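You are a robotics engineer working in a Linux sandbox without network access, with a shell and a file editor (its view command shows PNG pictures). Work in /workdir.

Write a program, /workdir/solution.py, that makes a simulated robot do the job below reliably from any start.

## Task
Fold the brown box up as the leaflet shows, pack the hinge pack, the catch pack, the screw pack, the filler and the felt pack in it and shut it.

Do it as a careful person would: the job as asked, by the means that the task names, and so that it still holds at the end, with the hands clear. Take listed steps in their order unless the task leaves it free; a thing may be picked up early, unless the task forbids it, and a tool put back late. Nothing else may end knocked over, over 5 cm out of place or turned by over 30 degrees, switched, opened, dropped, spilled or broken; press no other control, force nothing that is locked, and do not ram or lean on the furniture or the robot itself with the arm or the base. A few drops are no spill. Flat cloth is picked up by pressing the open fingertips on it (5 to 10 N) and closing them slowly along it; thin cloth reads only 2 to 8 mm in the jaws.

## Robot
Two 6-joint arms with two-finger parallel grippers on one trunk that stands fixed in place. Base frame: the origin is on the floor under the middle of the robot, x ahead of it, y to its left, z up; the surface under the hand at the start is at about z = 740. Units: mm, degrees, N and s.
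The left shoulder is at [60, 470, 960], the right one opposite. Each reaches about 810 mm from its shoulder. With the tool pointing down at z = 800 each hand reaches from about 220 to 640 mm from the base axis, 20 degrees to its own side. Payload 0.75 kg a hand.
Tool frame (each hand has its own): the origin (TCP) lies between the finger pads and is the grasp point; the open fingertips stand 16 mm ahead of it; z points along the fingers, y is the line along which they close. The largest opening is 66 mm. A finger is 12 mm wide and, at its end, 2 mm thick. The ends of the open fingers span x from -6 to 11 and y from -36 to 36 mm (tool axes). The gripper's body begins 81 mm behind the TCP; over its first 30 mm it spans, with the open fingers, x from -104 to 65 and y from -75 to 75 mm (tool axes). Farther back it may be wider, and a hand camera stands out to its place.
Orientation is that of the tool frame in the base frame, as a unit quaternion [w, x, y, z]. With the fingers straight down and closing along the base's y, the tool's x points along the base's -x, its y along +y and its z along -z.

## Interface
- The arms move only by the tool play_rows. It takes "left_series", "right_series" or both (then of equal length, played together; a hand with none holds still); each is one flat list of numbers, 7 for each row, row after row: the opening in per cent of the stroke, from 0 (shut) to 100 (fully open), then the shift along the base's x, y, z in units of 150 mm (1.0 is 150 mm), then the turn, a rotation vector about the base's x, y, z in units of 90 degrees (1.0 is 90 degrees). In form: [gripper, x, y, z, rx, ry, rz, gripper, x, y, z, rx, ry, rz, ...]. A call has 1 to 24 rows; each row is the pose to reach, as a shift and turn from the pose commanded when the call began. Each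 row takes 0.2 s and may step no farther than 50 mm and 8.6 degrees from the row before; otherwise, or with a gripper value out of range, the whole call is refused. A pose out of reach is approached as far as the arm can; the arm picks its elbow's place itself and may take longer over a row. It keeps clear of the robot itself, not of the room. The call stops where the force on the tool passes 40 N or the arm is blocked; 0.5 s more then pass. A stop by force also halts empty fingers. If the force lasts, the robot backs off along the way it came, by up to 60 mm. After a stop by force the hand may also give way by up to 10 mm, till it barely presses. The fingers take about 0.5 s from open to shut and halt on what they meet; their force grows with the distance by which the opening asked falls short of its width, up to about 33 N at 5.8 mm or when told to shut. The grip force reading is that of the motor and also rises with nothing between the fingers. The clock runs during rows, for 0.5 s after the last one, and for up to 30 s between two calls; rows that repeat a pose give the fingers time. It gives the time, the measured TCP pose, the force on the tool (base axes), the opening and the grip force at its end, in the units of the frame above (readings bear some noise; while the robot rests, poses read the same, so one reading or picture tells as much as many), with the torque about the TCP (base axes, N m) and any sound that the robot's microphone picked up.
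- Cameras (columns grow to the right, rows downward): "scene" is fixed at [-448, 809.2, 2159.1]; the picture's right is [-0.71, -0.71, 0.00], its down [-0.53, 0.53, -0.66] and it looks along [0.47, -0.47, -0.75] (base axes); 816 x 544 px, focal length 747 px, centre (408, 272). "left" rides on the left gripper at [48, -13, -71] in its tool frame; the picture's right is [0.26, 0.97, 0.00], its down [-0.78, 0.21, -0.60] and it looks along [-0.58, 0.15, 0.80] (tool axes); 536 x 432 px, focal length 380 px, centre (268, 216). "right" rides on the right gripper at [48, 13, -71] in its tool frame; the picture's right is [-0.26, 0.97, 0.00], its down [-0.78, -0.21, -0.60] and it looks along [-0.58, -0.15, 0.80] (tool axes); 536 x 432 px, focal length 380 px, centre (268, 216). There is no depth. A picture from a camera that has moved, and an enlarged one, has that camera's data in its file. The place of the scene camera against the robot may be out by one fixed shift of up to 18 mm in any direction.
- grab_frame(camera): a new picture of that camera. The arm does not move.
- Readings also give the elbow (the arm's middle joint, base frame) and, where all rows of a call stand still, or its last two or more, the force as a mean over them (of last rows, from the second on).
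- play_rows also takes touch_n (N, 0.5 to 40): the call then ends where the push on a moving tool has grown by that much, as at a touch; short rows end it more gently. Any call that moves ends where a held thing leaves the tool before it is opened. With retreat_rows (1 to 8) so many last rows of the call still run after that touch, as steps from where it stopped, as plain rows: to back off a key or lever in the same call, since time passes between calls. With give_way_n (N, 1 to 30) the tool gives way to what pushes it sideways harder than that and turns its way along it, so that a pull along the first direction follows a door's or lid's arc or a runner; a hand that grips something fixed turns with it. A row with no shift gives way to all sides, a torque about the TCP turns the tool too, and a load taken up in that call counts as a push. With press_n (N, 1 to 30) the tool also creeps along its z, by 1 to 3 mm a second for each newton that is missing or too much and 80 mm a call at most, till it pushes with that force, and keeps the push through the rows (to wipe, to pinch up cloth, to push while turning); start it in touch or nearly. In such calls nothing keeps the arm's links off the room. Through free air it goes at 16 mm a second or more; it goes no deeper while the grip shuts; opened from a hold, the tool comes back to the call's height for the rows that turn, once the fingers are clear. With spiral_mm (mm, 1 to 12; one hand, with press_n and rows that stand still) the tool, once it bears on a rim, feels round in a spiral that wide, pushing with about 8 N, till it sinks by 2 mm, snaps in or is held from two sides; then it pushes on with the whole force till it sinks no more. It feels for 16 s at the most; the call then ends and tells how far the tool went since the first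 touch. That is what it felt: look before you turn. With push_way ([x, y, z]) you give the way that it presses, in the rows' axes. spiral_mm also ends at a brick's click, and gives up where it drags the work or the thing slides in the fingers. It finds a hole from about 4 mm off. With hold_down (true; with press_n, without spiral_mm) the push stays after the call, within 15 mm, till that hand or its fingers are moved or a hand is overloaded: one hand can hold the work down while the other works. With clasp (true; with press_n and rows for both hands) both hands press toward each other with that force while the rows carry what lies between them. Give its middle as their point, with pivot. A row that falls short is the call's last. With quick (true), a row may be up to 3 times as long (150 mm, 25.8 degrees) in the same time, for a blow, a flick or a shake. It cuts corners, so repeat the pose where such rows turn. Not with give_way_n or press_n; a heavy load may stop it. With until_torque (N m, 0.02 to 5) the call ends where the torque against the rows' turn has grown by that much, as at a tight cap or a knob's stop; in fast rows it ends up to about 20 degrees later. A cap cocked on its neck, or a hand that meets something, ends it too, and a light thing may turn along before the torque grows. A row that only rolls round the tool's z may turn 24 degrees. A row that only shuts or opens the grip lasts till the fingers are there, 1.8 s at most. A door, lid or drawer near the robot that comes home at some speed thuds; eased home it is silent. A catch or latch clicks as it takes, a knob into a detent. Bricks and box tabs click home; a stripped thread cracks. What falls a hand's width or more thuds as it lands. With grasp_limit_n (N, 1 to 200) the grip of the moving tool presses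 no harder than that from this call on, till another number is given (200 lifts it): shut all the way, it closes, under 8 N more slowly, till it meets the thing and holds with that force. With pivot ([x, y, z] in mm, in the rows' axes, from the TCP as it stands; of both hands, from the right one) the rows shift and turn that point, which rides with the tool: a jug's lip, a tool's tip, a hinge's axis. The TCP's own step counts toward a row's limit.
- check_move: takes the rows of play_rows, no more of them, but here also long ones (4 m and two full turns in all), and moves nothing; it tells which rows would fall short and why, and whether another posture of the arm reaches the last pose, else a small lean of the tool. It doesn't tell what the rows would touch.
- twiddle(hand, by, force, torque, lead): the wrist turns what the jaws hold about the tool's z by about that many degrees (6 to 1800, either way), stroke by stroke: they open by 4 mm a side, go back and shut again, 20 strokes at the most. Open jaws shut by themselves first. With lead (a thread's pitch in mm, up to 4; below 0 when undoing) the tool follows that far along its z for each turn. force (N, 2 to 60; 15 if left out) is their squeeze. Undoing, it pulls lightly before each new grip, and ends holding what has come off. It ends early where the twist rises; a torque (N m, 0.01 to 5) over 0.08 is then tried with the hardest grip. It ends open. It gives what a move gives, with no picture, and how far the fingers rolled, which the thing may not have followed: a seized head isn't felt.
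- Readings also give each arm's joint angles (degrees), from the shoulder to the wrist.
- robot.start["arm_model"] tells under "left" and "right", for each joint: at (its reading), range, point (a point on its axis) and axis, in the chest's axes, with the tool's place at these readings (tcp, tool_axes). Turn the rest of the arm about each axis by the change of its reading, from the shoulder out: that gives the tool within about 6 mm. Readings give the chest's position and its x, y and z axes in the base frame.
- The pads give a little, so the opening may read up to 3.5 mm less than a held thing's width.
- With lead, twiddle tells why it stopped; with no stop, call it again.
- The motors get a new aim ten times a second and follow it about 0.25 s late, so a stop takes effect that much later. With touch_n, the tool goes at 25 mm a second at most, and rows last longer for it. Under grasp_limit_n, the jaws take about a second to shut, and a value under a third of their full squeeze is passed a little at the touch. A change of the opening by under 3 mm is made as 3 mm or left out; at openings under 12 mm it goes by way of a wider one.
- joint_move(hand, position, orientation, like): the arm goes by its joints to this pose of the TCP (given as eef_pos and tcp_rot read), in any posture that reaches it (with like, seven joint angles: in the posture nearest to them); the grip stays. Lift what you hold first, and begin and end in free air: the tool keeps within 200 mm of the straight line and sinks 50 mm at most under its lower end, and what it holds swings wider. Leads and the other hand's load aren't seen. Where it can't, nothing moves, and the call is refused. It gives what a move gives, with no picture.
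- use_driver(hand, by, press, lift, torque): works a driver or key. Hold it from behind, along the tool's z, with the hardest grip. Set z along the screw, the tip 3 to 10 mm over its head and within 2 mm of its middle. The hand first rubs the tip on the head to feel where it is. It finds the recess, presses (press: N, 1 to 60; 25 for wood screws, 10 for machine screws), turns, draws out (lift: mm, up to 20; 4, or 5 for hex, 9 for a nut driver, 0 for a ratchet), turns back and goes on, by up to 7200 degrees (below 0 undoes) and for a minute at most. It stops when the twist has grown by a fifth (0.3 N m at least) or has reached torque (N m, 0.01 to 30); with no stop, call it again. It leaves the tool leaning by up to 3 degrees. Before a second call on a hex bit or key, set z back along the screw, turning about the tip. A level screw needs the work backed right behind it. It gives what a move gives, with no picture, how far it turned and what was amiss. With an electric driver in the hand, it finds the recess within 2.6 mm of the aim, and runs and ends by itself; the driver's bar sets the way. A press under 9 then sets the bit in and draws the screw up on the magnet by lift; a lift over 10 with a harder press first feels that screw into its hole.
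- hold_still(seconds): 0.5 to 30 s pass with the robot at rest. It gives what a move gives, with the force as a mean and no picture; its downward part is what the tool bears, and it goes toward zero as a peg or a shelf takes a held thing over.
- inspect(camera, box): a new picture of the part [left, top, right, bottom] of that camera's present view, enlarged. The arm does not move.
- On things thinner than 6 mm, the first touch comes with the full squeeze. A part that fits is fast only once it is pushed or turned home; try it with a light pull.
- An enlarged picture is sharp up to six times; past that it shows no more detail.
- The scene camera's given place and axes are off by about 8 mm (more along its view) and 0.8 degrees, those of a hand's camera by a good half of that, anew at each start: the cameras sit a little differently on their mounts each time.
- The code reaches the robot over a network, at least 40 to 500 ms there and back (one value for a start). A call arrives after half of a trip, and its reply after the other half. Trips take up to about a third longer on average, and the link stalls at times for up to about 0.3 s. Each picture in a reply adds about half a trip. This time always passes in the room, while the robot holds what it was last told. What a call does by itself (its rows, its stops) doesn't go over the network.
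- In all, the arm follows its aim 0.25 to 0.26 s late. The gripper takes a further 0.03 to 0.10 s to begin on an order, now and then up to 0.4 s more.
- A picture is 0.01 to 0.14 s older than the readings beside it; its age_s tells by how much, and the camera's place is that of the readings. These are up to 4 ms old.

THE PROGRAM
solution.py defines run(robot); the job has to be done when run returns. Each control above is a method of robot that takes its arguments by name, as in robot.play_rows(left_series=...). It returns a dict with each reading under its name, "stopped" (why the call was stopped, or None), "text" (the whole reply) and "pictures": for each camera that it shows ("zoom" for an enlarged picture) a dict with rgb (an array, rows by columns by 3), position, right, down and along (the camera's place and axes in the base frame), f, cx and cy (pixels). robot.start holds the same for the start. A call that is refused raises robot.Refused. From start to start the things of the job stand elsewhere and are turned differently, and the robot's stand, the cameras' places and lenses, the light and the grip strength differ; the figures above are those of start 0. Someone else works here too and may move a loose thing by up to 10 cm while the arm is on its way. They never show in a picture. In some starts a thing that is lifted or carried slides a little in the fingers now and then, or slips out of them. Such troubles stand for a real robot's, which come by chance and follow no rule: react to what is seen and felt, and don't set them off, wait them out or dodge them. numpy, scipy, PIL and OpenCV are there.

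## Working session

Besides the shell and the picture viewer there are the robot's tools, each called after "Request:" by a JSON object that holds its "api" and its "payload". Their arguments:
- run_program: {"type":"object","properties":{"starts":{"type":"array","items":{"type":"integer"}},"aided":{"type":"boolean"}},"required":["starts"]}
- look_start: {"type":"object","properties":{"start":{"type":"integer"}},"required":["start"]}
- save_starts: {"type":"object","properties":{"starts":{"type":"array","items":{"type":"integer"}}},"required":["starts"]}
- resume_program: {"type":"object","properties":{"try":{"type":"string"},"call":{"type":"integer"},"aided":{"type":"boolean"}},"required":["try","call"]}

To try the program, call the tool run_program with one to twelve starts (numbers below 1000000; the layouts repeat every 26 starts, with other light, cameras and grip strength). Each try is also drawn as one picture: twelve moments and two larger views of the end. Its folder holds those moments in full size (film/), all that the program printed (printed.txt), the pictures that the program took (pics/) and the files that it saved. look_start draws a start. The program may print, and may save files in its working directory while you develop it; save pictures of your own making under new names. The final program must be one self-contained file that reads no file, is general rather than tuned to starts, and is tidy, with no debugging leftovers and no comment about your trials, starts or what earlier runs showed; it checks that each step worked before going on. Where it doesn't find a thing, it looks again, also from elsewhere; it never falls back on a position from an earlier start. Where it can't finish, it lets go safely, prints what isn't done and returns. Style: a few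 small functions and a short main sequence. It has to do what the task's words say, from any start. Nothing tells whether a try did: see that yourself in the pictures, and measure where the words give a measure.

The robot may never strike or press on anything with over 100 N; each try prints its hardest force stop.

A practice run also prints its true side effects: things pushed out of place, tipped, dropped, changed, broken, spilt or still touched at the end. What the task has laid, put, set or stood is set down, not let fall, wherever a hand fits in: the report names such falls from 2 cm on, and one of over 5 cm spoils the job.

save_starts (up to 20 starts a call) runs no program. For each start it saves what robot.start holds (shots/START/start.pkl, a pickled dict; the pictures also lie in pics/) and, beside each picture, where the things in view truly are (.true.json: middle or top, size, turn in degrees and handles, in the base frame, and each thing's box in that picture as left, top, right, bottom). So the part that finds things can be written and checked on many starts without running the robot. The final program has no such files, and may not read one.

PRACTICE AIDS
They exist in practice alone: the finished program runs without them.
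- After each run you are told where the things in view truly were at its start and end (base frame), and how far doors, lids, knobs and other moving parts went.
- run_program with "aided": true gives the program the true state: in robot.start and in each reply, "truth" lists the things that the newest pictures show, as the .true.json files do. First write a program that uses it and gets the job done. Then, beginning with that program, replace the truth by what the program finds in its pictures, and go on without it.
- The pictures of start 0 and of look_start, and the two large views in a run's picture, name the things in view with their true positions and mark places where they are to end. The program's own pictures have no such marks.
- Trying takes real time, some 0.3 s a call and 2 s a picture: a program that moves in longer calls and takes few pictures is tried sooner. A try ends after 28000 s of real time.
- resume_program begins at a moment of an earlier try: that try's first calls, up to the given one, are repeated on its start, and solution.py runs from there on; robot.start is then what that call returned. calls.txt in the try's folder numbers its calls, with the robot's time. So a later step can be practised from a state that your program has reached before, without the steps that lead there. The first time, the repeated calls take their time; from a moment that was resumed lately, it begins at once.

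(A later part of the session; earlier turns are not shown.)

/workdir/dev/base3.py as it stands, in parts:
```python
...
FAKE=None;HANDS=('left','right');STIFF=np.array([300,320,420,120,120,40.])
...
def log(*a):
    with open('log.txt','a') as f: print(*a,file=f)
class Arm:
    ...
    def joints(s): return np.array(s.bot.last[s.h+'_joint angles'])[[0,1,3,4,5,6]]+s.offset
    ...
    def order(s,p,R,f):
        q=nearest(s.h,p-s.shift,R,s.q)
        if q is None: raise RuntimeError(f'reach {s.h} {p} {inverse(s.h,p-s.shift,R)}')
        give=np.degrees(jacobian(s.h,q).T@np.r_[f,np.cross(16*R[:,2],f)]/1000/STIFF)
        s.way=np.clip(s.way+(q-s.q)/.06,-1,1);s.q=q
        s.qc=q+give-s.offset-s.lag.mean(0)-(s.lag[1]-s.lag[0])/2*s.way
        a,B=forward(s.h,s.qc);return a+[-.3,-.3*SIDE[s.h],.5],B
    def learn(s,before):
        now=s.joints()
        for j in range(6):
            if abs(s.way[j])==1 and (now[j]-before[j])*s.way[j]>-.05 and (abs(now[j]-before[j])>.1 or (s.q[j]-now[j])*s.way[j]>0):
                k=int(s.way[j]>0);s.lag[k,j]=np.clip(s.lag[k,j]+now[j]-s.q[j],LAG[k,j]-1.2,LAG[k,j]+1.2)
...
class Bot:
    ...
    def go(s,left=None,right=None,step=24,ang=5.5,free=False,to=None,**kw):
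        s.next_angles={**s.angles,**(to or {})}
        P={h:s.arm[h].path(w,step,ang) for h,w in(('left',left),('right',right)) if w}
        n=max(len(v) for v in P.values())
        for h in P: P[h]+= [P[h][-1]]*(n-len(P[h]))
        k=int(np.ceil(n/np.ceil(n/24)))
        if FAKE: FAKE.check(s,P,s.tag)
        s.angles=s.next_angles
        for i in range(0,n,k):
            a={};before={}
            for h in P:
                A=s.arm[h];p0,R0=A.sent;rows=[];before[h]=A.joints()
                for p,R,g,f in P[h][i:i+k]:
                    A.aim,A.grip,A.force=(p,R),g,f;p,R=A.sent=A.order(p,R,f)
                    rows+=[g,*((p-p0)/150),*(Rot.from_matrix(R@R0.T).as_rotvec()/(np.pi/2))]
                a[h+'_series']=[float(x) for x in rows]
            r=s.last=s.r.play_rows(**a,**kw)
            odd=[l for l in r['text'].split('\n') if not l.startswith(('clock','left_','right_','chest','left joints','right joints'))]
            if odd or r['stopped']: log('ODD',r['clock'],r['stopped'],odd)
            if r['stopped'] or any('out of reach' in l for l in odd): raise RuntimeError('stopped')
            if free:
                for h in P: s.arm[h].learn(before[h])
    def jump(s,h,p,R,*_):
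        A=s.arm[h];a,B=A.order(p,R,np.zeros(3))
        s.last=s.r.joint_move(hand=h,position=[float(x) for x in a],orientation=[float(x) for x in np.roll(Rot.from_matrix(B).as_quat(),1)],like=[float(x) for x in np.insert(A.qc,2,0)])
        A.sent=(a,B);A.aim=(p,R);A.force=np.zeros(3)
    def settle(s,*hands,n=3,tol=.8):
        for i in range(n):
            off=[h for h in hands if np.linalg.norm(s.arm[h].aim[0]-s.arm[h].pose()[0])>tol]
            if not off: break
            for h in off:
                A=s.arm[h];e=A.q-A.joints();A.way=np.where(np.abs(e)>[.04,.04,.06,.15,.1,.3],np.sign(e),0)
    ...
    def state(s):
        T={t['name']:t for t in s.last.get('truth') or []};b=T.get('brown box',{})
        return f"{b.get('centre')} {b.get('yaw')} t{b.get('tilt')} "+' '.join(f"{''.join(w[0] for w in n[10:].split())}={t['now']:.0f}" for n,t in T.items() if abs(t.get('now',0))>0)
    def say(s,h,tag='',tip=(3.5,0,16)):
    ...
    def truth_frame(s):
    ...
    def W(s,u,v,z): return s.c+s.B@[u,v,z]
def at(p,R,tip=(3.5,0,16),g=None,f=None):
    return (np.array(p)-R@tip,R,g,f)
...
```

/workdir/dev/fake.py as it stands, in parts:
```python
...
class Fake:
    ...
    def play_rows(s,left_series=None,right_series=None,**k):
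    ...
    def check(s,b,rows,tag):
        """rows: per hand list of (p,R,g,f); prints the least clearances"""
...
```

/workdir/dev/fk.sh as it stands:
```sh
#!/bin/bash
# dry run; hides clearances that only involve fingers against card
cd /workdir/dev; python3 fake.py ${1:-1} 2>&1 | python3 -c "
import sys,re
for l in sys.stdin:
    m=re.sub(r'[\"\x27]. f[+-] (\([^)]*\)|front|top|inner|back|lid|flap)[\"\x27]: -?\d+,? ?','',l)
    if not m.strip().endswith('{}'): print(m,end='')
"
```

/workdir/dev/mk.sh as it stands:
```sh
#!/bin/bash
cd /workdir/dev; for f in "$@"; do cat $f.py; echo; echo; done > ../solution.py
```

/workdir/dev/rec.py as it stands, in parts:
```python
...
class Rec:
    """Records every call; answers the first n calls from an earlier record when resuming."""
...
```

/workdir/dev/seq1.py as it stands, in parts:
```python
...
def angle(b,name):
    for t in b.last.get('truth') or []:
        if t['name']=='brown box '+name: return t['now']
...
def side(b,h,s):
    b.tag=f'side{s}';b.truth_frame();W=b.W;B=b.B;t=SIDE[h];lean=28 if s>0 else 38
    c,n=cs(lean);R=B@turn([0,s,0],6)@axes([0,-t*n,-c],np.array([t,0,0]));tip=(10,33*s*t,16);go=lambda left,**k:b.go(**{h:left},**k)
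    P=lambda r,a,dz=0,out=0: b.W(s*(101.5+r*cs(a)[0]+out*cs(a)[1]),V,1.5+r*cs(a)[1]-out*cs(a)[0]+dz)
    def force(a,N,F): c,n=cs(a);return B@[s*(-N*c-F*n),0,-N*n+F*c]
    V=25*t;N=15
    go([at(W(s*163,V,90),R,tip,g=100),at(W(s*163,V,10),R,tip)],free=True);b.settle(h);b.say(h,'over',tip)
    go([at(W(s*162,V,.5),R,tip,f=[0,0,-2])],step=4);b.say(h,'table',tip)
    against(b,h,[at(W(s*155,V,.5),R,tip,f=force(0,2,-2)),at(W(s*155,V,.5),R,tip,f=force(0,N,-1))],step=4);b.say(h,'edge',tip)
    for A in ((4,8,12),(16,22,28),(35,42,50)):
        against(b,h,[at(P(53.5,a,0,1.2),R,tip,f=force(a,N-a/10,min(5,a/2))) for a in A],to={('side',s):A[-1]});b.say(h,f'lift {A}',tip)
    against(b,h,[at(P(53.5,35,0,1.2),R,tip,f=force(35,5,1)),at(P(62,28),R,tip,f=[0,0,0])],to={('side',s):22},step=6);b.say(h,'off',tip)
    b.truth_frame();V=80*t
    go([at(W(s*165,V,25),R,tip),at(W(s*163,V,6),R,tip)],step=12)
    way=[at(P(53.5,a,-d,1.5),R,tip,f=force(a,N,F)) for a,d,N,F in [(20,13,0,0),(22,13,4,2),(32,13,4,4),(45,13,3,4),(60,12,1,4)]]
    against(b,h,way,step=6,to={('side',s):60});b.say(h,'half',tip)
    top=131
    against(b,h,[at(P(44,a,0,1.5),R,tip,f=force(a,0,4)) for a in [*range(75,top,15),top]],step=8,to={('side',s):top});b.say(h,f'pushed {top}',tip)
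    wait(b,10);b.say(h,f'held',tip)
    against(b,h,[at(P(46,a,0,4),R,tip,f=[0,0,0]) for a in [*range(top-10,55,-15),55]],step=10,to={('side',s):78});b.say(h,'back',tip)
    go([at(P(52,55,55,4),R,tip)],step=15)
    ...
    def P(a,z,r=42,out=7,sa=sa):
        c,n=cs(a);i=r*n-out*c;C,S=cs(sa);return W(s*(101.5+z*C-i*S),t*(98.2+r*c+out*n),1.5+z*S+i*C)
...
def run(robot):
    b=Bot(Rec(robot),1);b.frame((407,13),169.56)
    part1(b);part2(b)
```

Request:
{"api": "run_program", "payload": {"starts": [1], "aided": true}}

```text
start 1: the program crashed; ended at 96 s after 45 calls; force stops 0; side effects: none; picture: runs/019_start1/film.png
truly, at the start (base frame, mm): brown box middle [407.0, 13.0, 741.0], turned 170.0 degrees; hinge pack middle [354.0, 287.0, 750.0], turned 129.0 degrees; brown box inside top [407.0, 12.0, 743.0], turned 170.0 degrees; catch pack middle [364.0, -473.0, 750.0], turned -135.0 degrees; screw pack middle [477.0, 304.0, 750.0], turned -156.0 degrees; filler middle [455.0, -459.0, 750.0], turned 169.0 degrees; felt pack middle [325.0, -393.0, 749.0], turned 177.0 degrees; brown box lid middle [361.0, -234.0, 741.0], turned to 0.0 degrees (shut 90.0, open 0.0); brown box right side middle [281.0, 37.0, 741.0], turned to 0.0 degrees (shut 90.0, open 0.0); brown box right lid wing middle [245.0, -216.0, 741.0], turned to 0.0 degrees (shut 90.0, open 0.0); brown box right front ear middle [304.0, 162.0, 741.0], turned to -0.0 degrees (shut 90.0, open 0.0); brown box back wall middle [384.0, -113.0, 741.0], turned to -0.0 degrees (shut 90.0, open 0.0); brown box lid flap middle [340.0, -350.0, 741.0], turned to 0.0 degrees (shut 90.0, open 0.0); brown box left lid wing middle [477.0, -259.0, 741.0], turned to 0.0 degrees (shut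 90.0, open 0.0); brown box right back ear middle [258.0, -89.0, 741.0], turned to 0.0 degrees (shut 90.0, open 0.0); brown box front wall middle [430.0, 139.0, 741.0], turned to -0.0 degrees (shut 90.0, open 0.0)
truly, at the end (base frame, mm): brown box middle [409.0, 13.0, 741.0], turned 169.0 degrees; hinge pack middle [354.0, 287.0, 750.0], turned 129.0 degrees; brown box inside top [409.0, 11.0, 743.0], turned 169.0 degrees; catch pack middle [364.0, -473.0, 750.0], turned -135.0 degrees; screw pack middle [477.0, 304.0, 750.0], turned -156.0 degrees; filler middle [455.0, -459.0, 750.0], turned 169.0 degrees; felt pack middle [325.0, -393.0, 749.0], turned 177.0 degrees; brown box front wall middle [433.0, 139.0, 742.0], turned to 0.0 degrees (shut 90.0, open 0.0); brown box wall top middle [439.0, 168.0, 742.0], turned to -0.0 degrees (shut 90.0, open 0.0); brown box right side middle [304.0, 33.0, 768.0], turned to 77.4 degrees (shut 90.0, open 0.0); brown box left back ear middle [511.0, -137.0, 743.0], turned to 0.1 degrees (shut 90.0, open 0.0); brown box right front ear middle [328.0, 158.0, 767.0], turned to 0.0 degrees (shut 90.0, open 0.0); brown box inner wall middle [445.0, 197.0, 742.0], turned to -0.0 degrees (shut 90.0, open 0.0); brown box left side middle [535.0, -11.0, 743.0], turned to 2.8 degrees (shut 90.0, open 0.0); brown box left front ear middle [559.0, 114.0, 743.0], turned to -0.0 degrees (shut 90.0, open 0.0); brown box back wall middle [385.0, -113.0, 742.0], turned to 0.0 degrees (shut 90.0, open 0.0)
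truly, parts that move: brown box lid turns from 90 (shut) to 0 (open) degrees: 0 at the start, -0.1 to 0 on the way, -0.1 at the end; brown box right side turns from 90 (shut) to 0 (open) degrees: 0 at the start, 0 to 131.4 on the way, 77.4 at the end; brown box right lid wing turns from 90 (shut) to 0 (open) degrees: 0 at the start, 0 to 0 on the way, 0 at the end; brown box right front ear turns from 90 (shut) to 0 (open) degrees: -0 at the start, -0 to -0 on the way, 0 at the end; brown box back wall turns from 90 (shut) to 0 (open) degrees: -0 at the start, -0 to 0.1 on the way, 0 at the end; brown box lid flap turns from 90 (shut) to 0 (open) degrees: 0 at the start, 0 to 0 on the way, 0 at the end; brown box left lid wing turns from 90 (shut) to 0 (open) degrees: 0 at the start, 0 to 0 on the way, 0 at the end; brown box right back ear turns from 90 (shut) to 0 (open) degrees: 0 at the start, 0 to 0 on the way, 0 at the end
Traceback (most recent call last):
  File "solution.py", line 316, in run
    part1(b);part2(b)
             ~~~~~^^^
  File "solution.py", line 309, in part2
    let_go(b,'left',20);b.go(left=[at(W(0,-50,30),tool(-92,35))]);hold(b,'left',0,-50,tool(-92,35),15)
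                                                                  ~~~~^^^^^^^^^^^^^^^^^^^^^^^^^^^^^^^^
  File "solution.py", line 253, in hold
    b.go(**{h:[at(W(u,v,110),R,t,g=0),at(W(u,v,14),R,t)]},free=True);b.settle(h,n=1,tol=2)
    ~~~~^^^^^^^^^^^^^^^^^^^^^^^^^^^^^^^^^^^^^^^^^^^^^^^^^^^^^^^^^^^^
  File "solution.py", line 176, in go
    r=s.last=s.r.play_rows(**a,**kw)
             ~~~~~~~~~~~~~^^^^^^^^^^
  File "solution.py", line 242, in call
    if isinstance(r,str): raise s.Refused(r)
                          ^^^^^^^^^^^^^^^^^^
Refused: row 5 steps farther than a row can; nothing moved
```

```bash
cd /workdir; cat > dev/lg.sh <<'EOF'
#!/bin/bash
cd /workdir; d=$(ls -d runs/* | tail -1); echo $d $(tail -1 $d/calls.txt); grep -c REPLAY $d/log.txt; sed -n "/${1:-.}/,\$p" $d/log.txt | cut -c1-220 | sed -E 's/ [a-z]*=-?0\b//g; s/\.0\b//g; s/ t0//; s/  +/ /g; s/\[ /[/g'; grep -A12 Traceback $d/printed.txt | tail -5
EOF
chmod +x dev/lg.sh; dev/lg.sh
```

```text
runs/019_start1 44 96.3 s play_rows
0
hold r tip [-21.6 0.5 3.4] err [-1.6 0.5 0.4] F [1. 0. 28.] op 0 25.7 [408, 14, 741] 170 
over l tip [163.2 -24.8 11.2] err [0.2 0.2 1.2] F [-1. 1. -2.] op 65.9 0 [408, 14, 741] 170 
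table l tip [161.9 -25.5 -0. ] err [-0.1 -0.5 -0.5] F [2. -1. 1.] op 65.9 0.1 [408, 14, 741] 170 
edge l tip [153.4 -24.3 1.4] err [-1.6 0.7 0.9] F [15. -6. 2.] op 66.1 0.5 [408, 14, 741] 170 
lift (4, 8, 12) l tip [153.1 -23.9 9.6] err [-1. 1.1 -1.9] F [11. -4. -5.] op 66.1 0.3 [408, 14, 741] 170 rs=9
lift (16, 22, 28) l tip [149.8 -23.7 21.6] err [0.5 1.3 -4. ] F [9. 1. -5.] op 65.9 0.4 [408, 14, 741] 170 rs=23
lift (35, 42, 50) l tip [139.2 -23.8 38.5] err [2.4 1.2 -3.3] F [6. 1. -3.] op 65.9 0.2 [408, 14, 741] 170 rs=44
off l tip [157.5 -27.8 30.6] err [1.3 -2.8 0. ] F [-4. 2. -2.] op 65.9 0.1 [408, 14, 741] 170 rs=19
half l tip [131.7 -78.5 35.6] err [2.1 1.5 0.6] F [6. -1. -2.] op 65.9 0.3 [408, 14, 741] 170 rs=55
pushed 131 l tip [74.4 -78.6 36.6] err [0.7 1.4 0.9] F [7. -2. 4.] op 65.9 0 [408, 14, 741] 170 rs=130
held l tip [73.5 -78.6 36. ] err [-0.2 1.4 0.3] F [5. -1. 2.] op 65.9 0.1 [408, 14, 741] 170 rs=131
back l tip [133.4 -82.8 36.2] err [2.2 -2.8 -0.7] F [-2. 1. -1.] op 65.9 0 [408, 14, 741] 170 rs=78
hold l tip [18.8 0.2 3.2] err [-1.2 0.2 0.2] F [4. -4. 27.] op 0 25.6 [409, 13, 741] 170 rs=78
over r tip [-163.8 25.4 11. ] err [-0.8 0.4 1. ] F [2. 1. -1.] op 65.9 0 [409, 13, 741] 170 rs=78
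table r tip [-163.2 25.7 0.9] err [-1.2 0.7 0.4] F [-1. 1. 3.] op 65.9 0 [409, 13, 741] 170 rs=78
edge r tip [-153.9 26.1 0.7] err [1.1 1.1 0.2] F [-14. -5. -2.] op 65.9 0.8 [409, 13, 741] 170 rs=78
lift (4, 8, 12) r tip [-152.9 26.3 11. ] err [1.2 1.3 -0.4] F [-16. -6. -4.] op 65.9 0 [409, 13, 741] 170 ls=11 rs=78
lift (16, 22, 28) r tip [-131.6 20.9 18.2] err [17.7 -4.1 -7.3] F [-4. -5. -2.] op 65.9 0.2 [409, 12, 741] 169 ls=3 rs=78
lift (35, 42, 50) r tip [-121. 23.6 30. ] err [15.8 -1.4 -11.7] F [-4. -5. -1.] op 65.9 0 [410, 12, 741] 169 ls=3 rs=78
off r tip [-154.9 25.9 31.2] err [1.3 0.9 0.6] F [5. 5. 0.] op 65.9 0.1 [410, 12, 741] 169 ls=3 rs=77
half r tip [-126.1 78. 36.9] err [3.4 -2. 1.8] F [-4. -4. -2.] op 65.9 0 [410, 12, 741] 169 rs=77 ls=3
pushed 131 r tip [-70.4 80.2 35.8] err [3.3 0.2 0.1] F [-3. -2. -1.] op 65.9 0.1 [410, 12, 741] 169 rs=77 ls=3
held r tip [-69.5 79.7 37.3] err [4.3 -0.3 1.6] F [-1. -1. -1.] op 65.9 0 [410, 12, 741] 169 rs=77 ls=3
back r tip [-130.4 81.3 38.1] err [0.7 1.3 1.3] F [4. 3. 1.] op 65.9 0 [410, 12, 741] 169 rs=77 ls=3
  File "solution.py", line 309, in part2
    let_go(b,'left',20);b.go(left=[at(W(0,-50,30),tool(-92,35))]);hold(b,'left',0,-50,tool(-92,35),15)
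                                                                  ~~~~^^^^^^^^^^^^^^^^^^^^^^^^^^^^^^^^
  File "solution.py", line 253, in hold
    b.go(**{h:[at(W(u,v,110),R,t,g=0),at(W(u,v,14),R,t)]},free=True);b.settle(h,n=1,tol=2)
```

```bash
cd /workdir/dev; python3 - <<'EOF'
s=open('base3.py').read()
a=s.index("        k=int(np.ceil(n/np.ceil(n/24)))");e=s.index("    def jump(")
s=s[:a]+'''        if FAKE: FAKE.check(s,P,s.tag)
        s.angles=s.next_angles
        rows=[];prev={h:s.arm[h].sent for h in P}
        for i in range(n):
            new={h:s.arm[h].order(P[h][i][0],P[h][i][1],P[h][i][3]) for h in P}
            rv={h:Rot.from_matrix(new[h][1]@prev[h][1].T).as_rotvec() for h in P}
            m=int(np.ceil(max(max(np.linalg.norm(new[h][0]-prev[h][0])/49.5,np.degrees(np.linalg.norm(rv[h]))/8.5,1) for h in P)))
            for j in range(1,m+1): rows.append({h:(prev[h][0]+(new[h][0]-prev[h][0])*j/m,Rot.from_rotvec(rv[h]*j/m).as_matrix()@prev[h][1],P[h][i][2]) for h in P})
            prev=new
        for h in P: A=s.arm[h];p,R,A.grip,A.force=P[h][-1];A.aim=(p,R)
        n=len(rows);k=int(np.ceil(n/np.ceil(n/24)))
        for i in range(0,n,k):
            a={};before={}
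            for h in P:
                A=s.arm[h];p0,R0=A.sent;before[h]=A.joints()
                a[h+'_series']=[float(x) for row in rows[i:i+k] for x in (row[h][2],*((row[h][0]-p0)/150),*(Rot.from_matrix(row[h][1]@R0.T).as_rotvec()/(np.pi/2)))]
                A.sent=rows[i:i+k][-1][h][:2]
            r=s.last=s.r.play_rows(**a,**kw)
            odd=[l for l in r['text'].split('\\n') if not l.startswith(('clock','left_','right_','chest','left joints','right joints'))]
            if odd or r['stopped']: log('ODD',r['clock'],r['stopped'],odd)
            if r['stopped'] or any('out of reach' in l for l in odd): raise RuntimeError('stopped')
        if free:
            for h in P: s.arm[h].learn(before[h])
'''+s[e:]
open('base3.py','w').write(s)
s=open('seq1.py').read()
a=s.index("    go([at(W(s*162,V,.5)");e=s.index("    b.truth_frame();V=80*t")
body=s[a:e]
s=s[:a]+"    for attempt in range(4):\n"+''.join('    '+l+'\n' for l in body.splitlines())+"        if FAKE or angle(b,{1:'right side',-1:'left side'}[s])>12: break\n        N=10;go([at(W(s*164,V,25),R,tip),at(W(s*163,V,8),R,tip)],step=10)\n"+s[e:]
s=s.replace("Rec(robot)","Rec(robot,None if FAKE else '019_start1',31)")
open('seq1.py','w').write(s)
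EOF
sed -n 22,34p ../runs/019_start1/calls.txt; python3 - <<'EOF'
import pickle
f=open('/workdir/runs/019_start1/rec.pkl','rb');pickle.load(f)
for i in range(40):
    n,k,r=pickle.load(f)
    if i>22: print(i+1,n,[(a,len(v)//7) for a,v in k.items() if 'series' in a],r['right_eef_pos'])
EOF
```

```text
22 49.1 s play_rows
23 50.8 s play_rows
24 53.2 s play_rows
25 56.1 s play_rows
26 58.3 s play_rows
27 59.1 s play_rows
28 60.0 s play_rows
29 60.9 s play_rows
30 62.1 s play_rows
31 63.9 s play_rows
32 65.2 s play_rows
33 66.4 s play_rows
34 67.7 s play_rows
24 play_rows [('left_series', 9)] [480.2, -79.5, 875.9]
25 play_rows [('left_series', 10)] [480.9, -79.2, 876.6]
26 play_rows [('right_series', 8)] [530.0, -39.6, 763.0]
27 play_rows [('right_series', 1)] [529.2, -39.3, 762.4]
28 play_rows [('right_series', 1)] [529.6, -40.3, 761.9]
29 play_rows [('right_series', 1)] [531.8, -39.0, 766.5]
30 play_rows [('right_series', 3)] [531.1, -39.1, 756.6]
31 play_rows [('left_series', 6), ('right_series', 6)] [521.7, -38.0, 756.6]
32 play_rows [('left_series', 3), ('right_series', 3)] [520.9, -38.2, 767.0]
33 play_rows [('left_series', 3), ('right_series', 3)] [501.5, -30.1, 775.0]
34 play_rows [('left_series', 3), ('right_series', 3)] [490.8, -30.6, 787.1]
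35 play_rows [('left_series', 5), ('right_series', 5)] [523.3, -38.1, 786.9]
36 play_rows [('right_series', 7)] [518.9, -94.6, 762.9]
37 play_rows [('left_series', 12), ('right_series', 12)] [485.2, -85.0, 794.2]
38 play_rows [('left_series', 11), ('right_series', 11)] [429.5, -76.8, 793.9]
39 hold_still [] [428.6, -76.1, 795.3]
40 play_rows [('left_series', 11), ('right_series', 11)] [488.7, -88.8, 795.2]
```

```bash
cd /workdir/dev; python3 - <<'EOF'
s=open('seq1.py').read()
s=s.replace("for A in ((4,8,12),(16,22,28),(35,42,50)):","for A in ((4,8,12),(16,22,28),(35,42,50)) if s>0 or attempt else ((4,8,12),(13.5,),(15,),(16.5,),(18,),(19.5,),(21,),(24,),(28,),(35,42,50)):")
s=s.replace("'019_start1',31","'019_start1',32")
open('seq1.py','w').write(s)
s=open('base3.py').read()
s=s.replace("{t['now']:.0f}","{t['now']:.1f}").replace("abs(t.get('now',0))>0)","abs(t.get('now',0))>.4)")
open('base3.py','w').write(s)
EOF
./mk.sh kin box base3 rec seq1; ./fk.sh
```

```text
26 side-1 {'r joints': 8}
56 ear11 {'r rail platform': 8}
74 ear-1-1 {'l joints': 6}
fake ok 187.89999999999995 81
```

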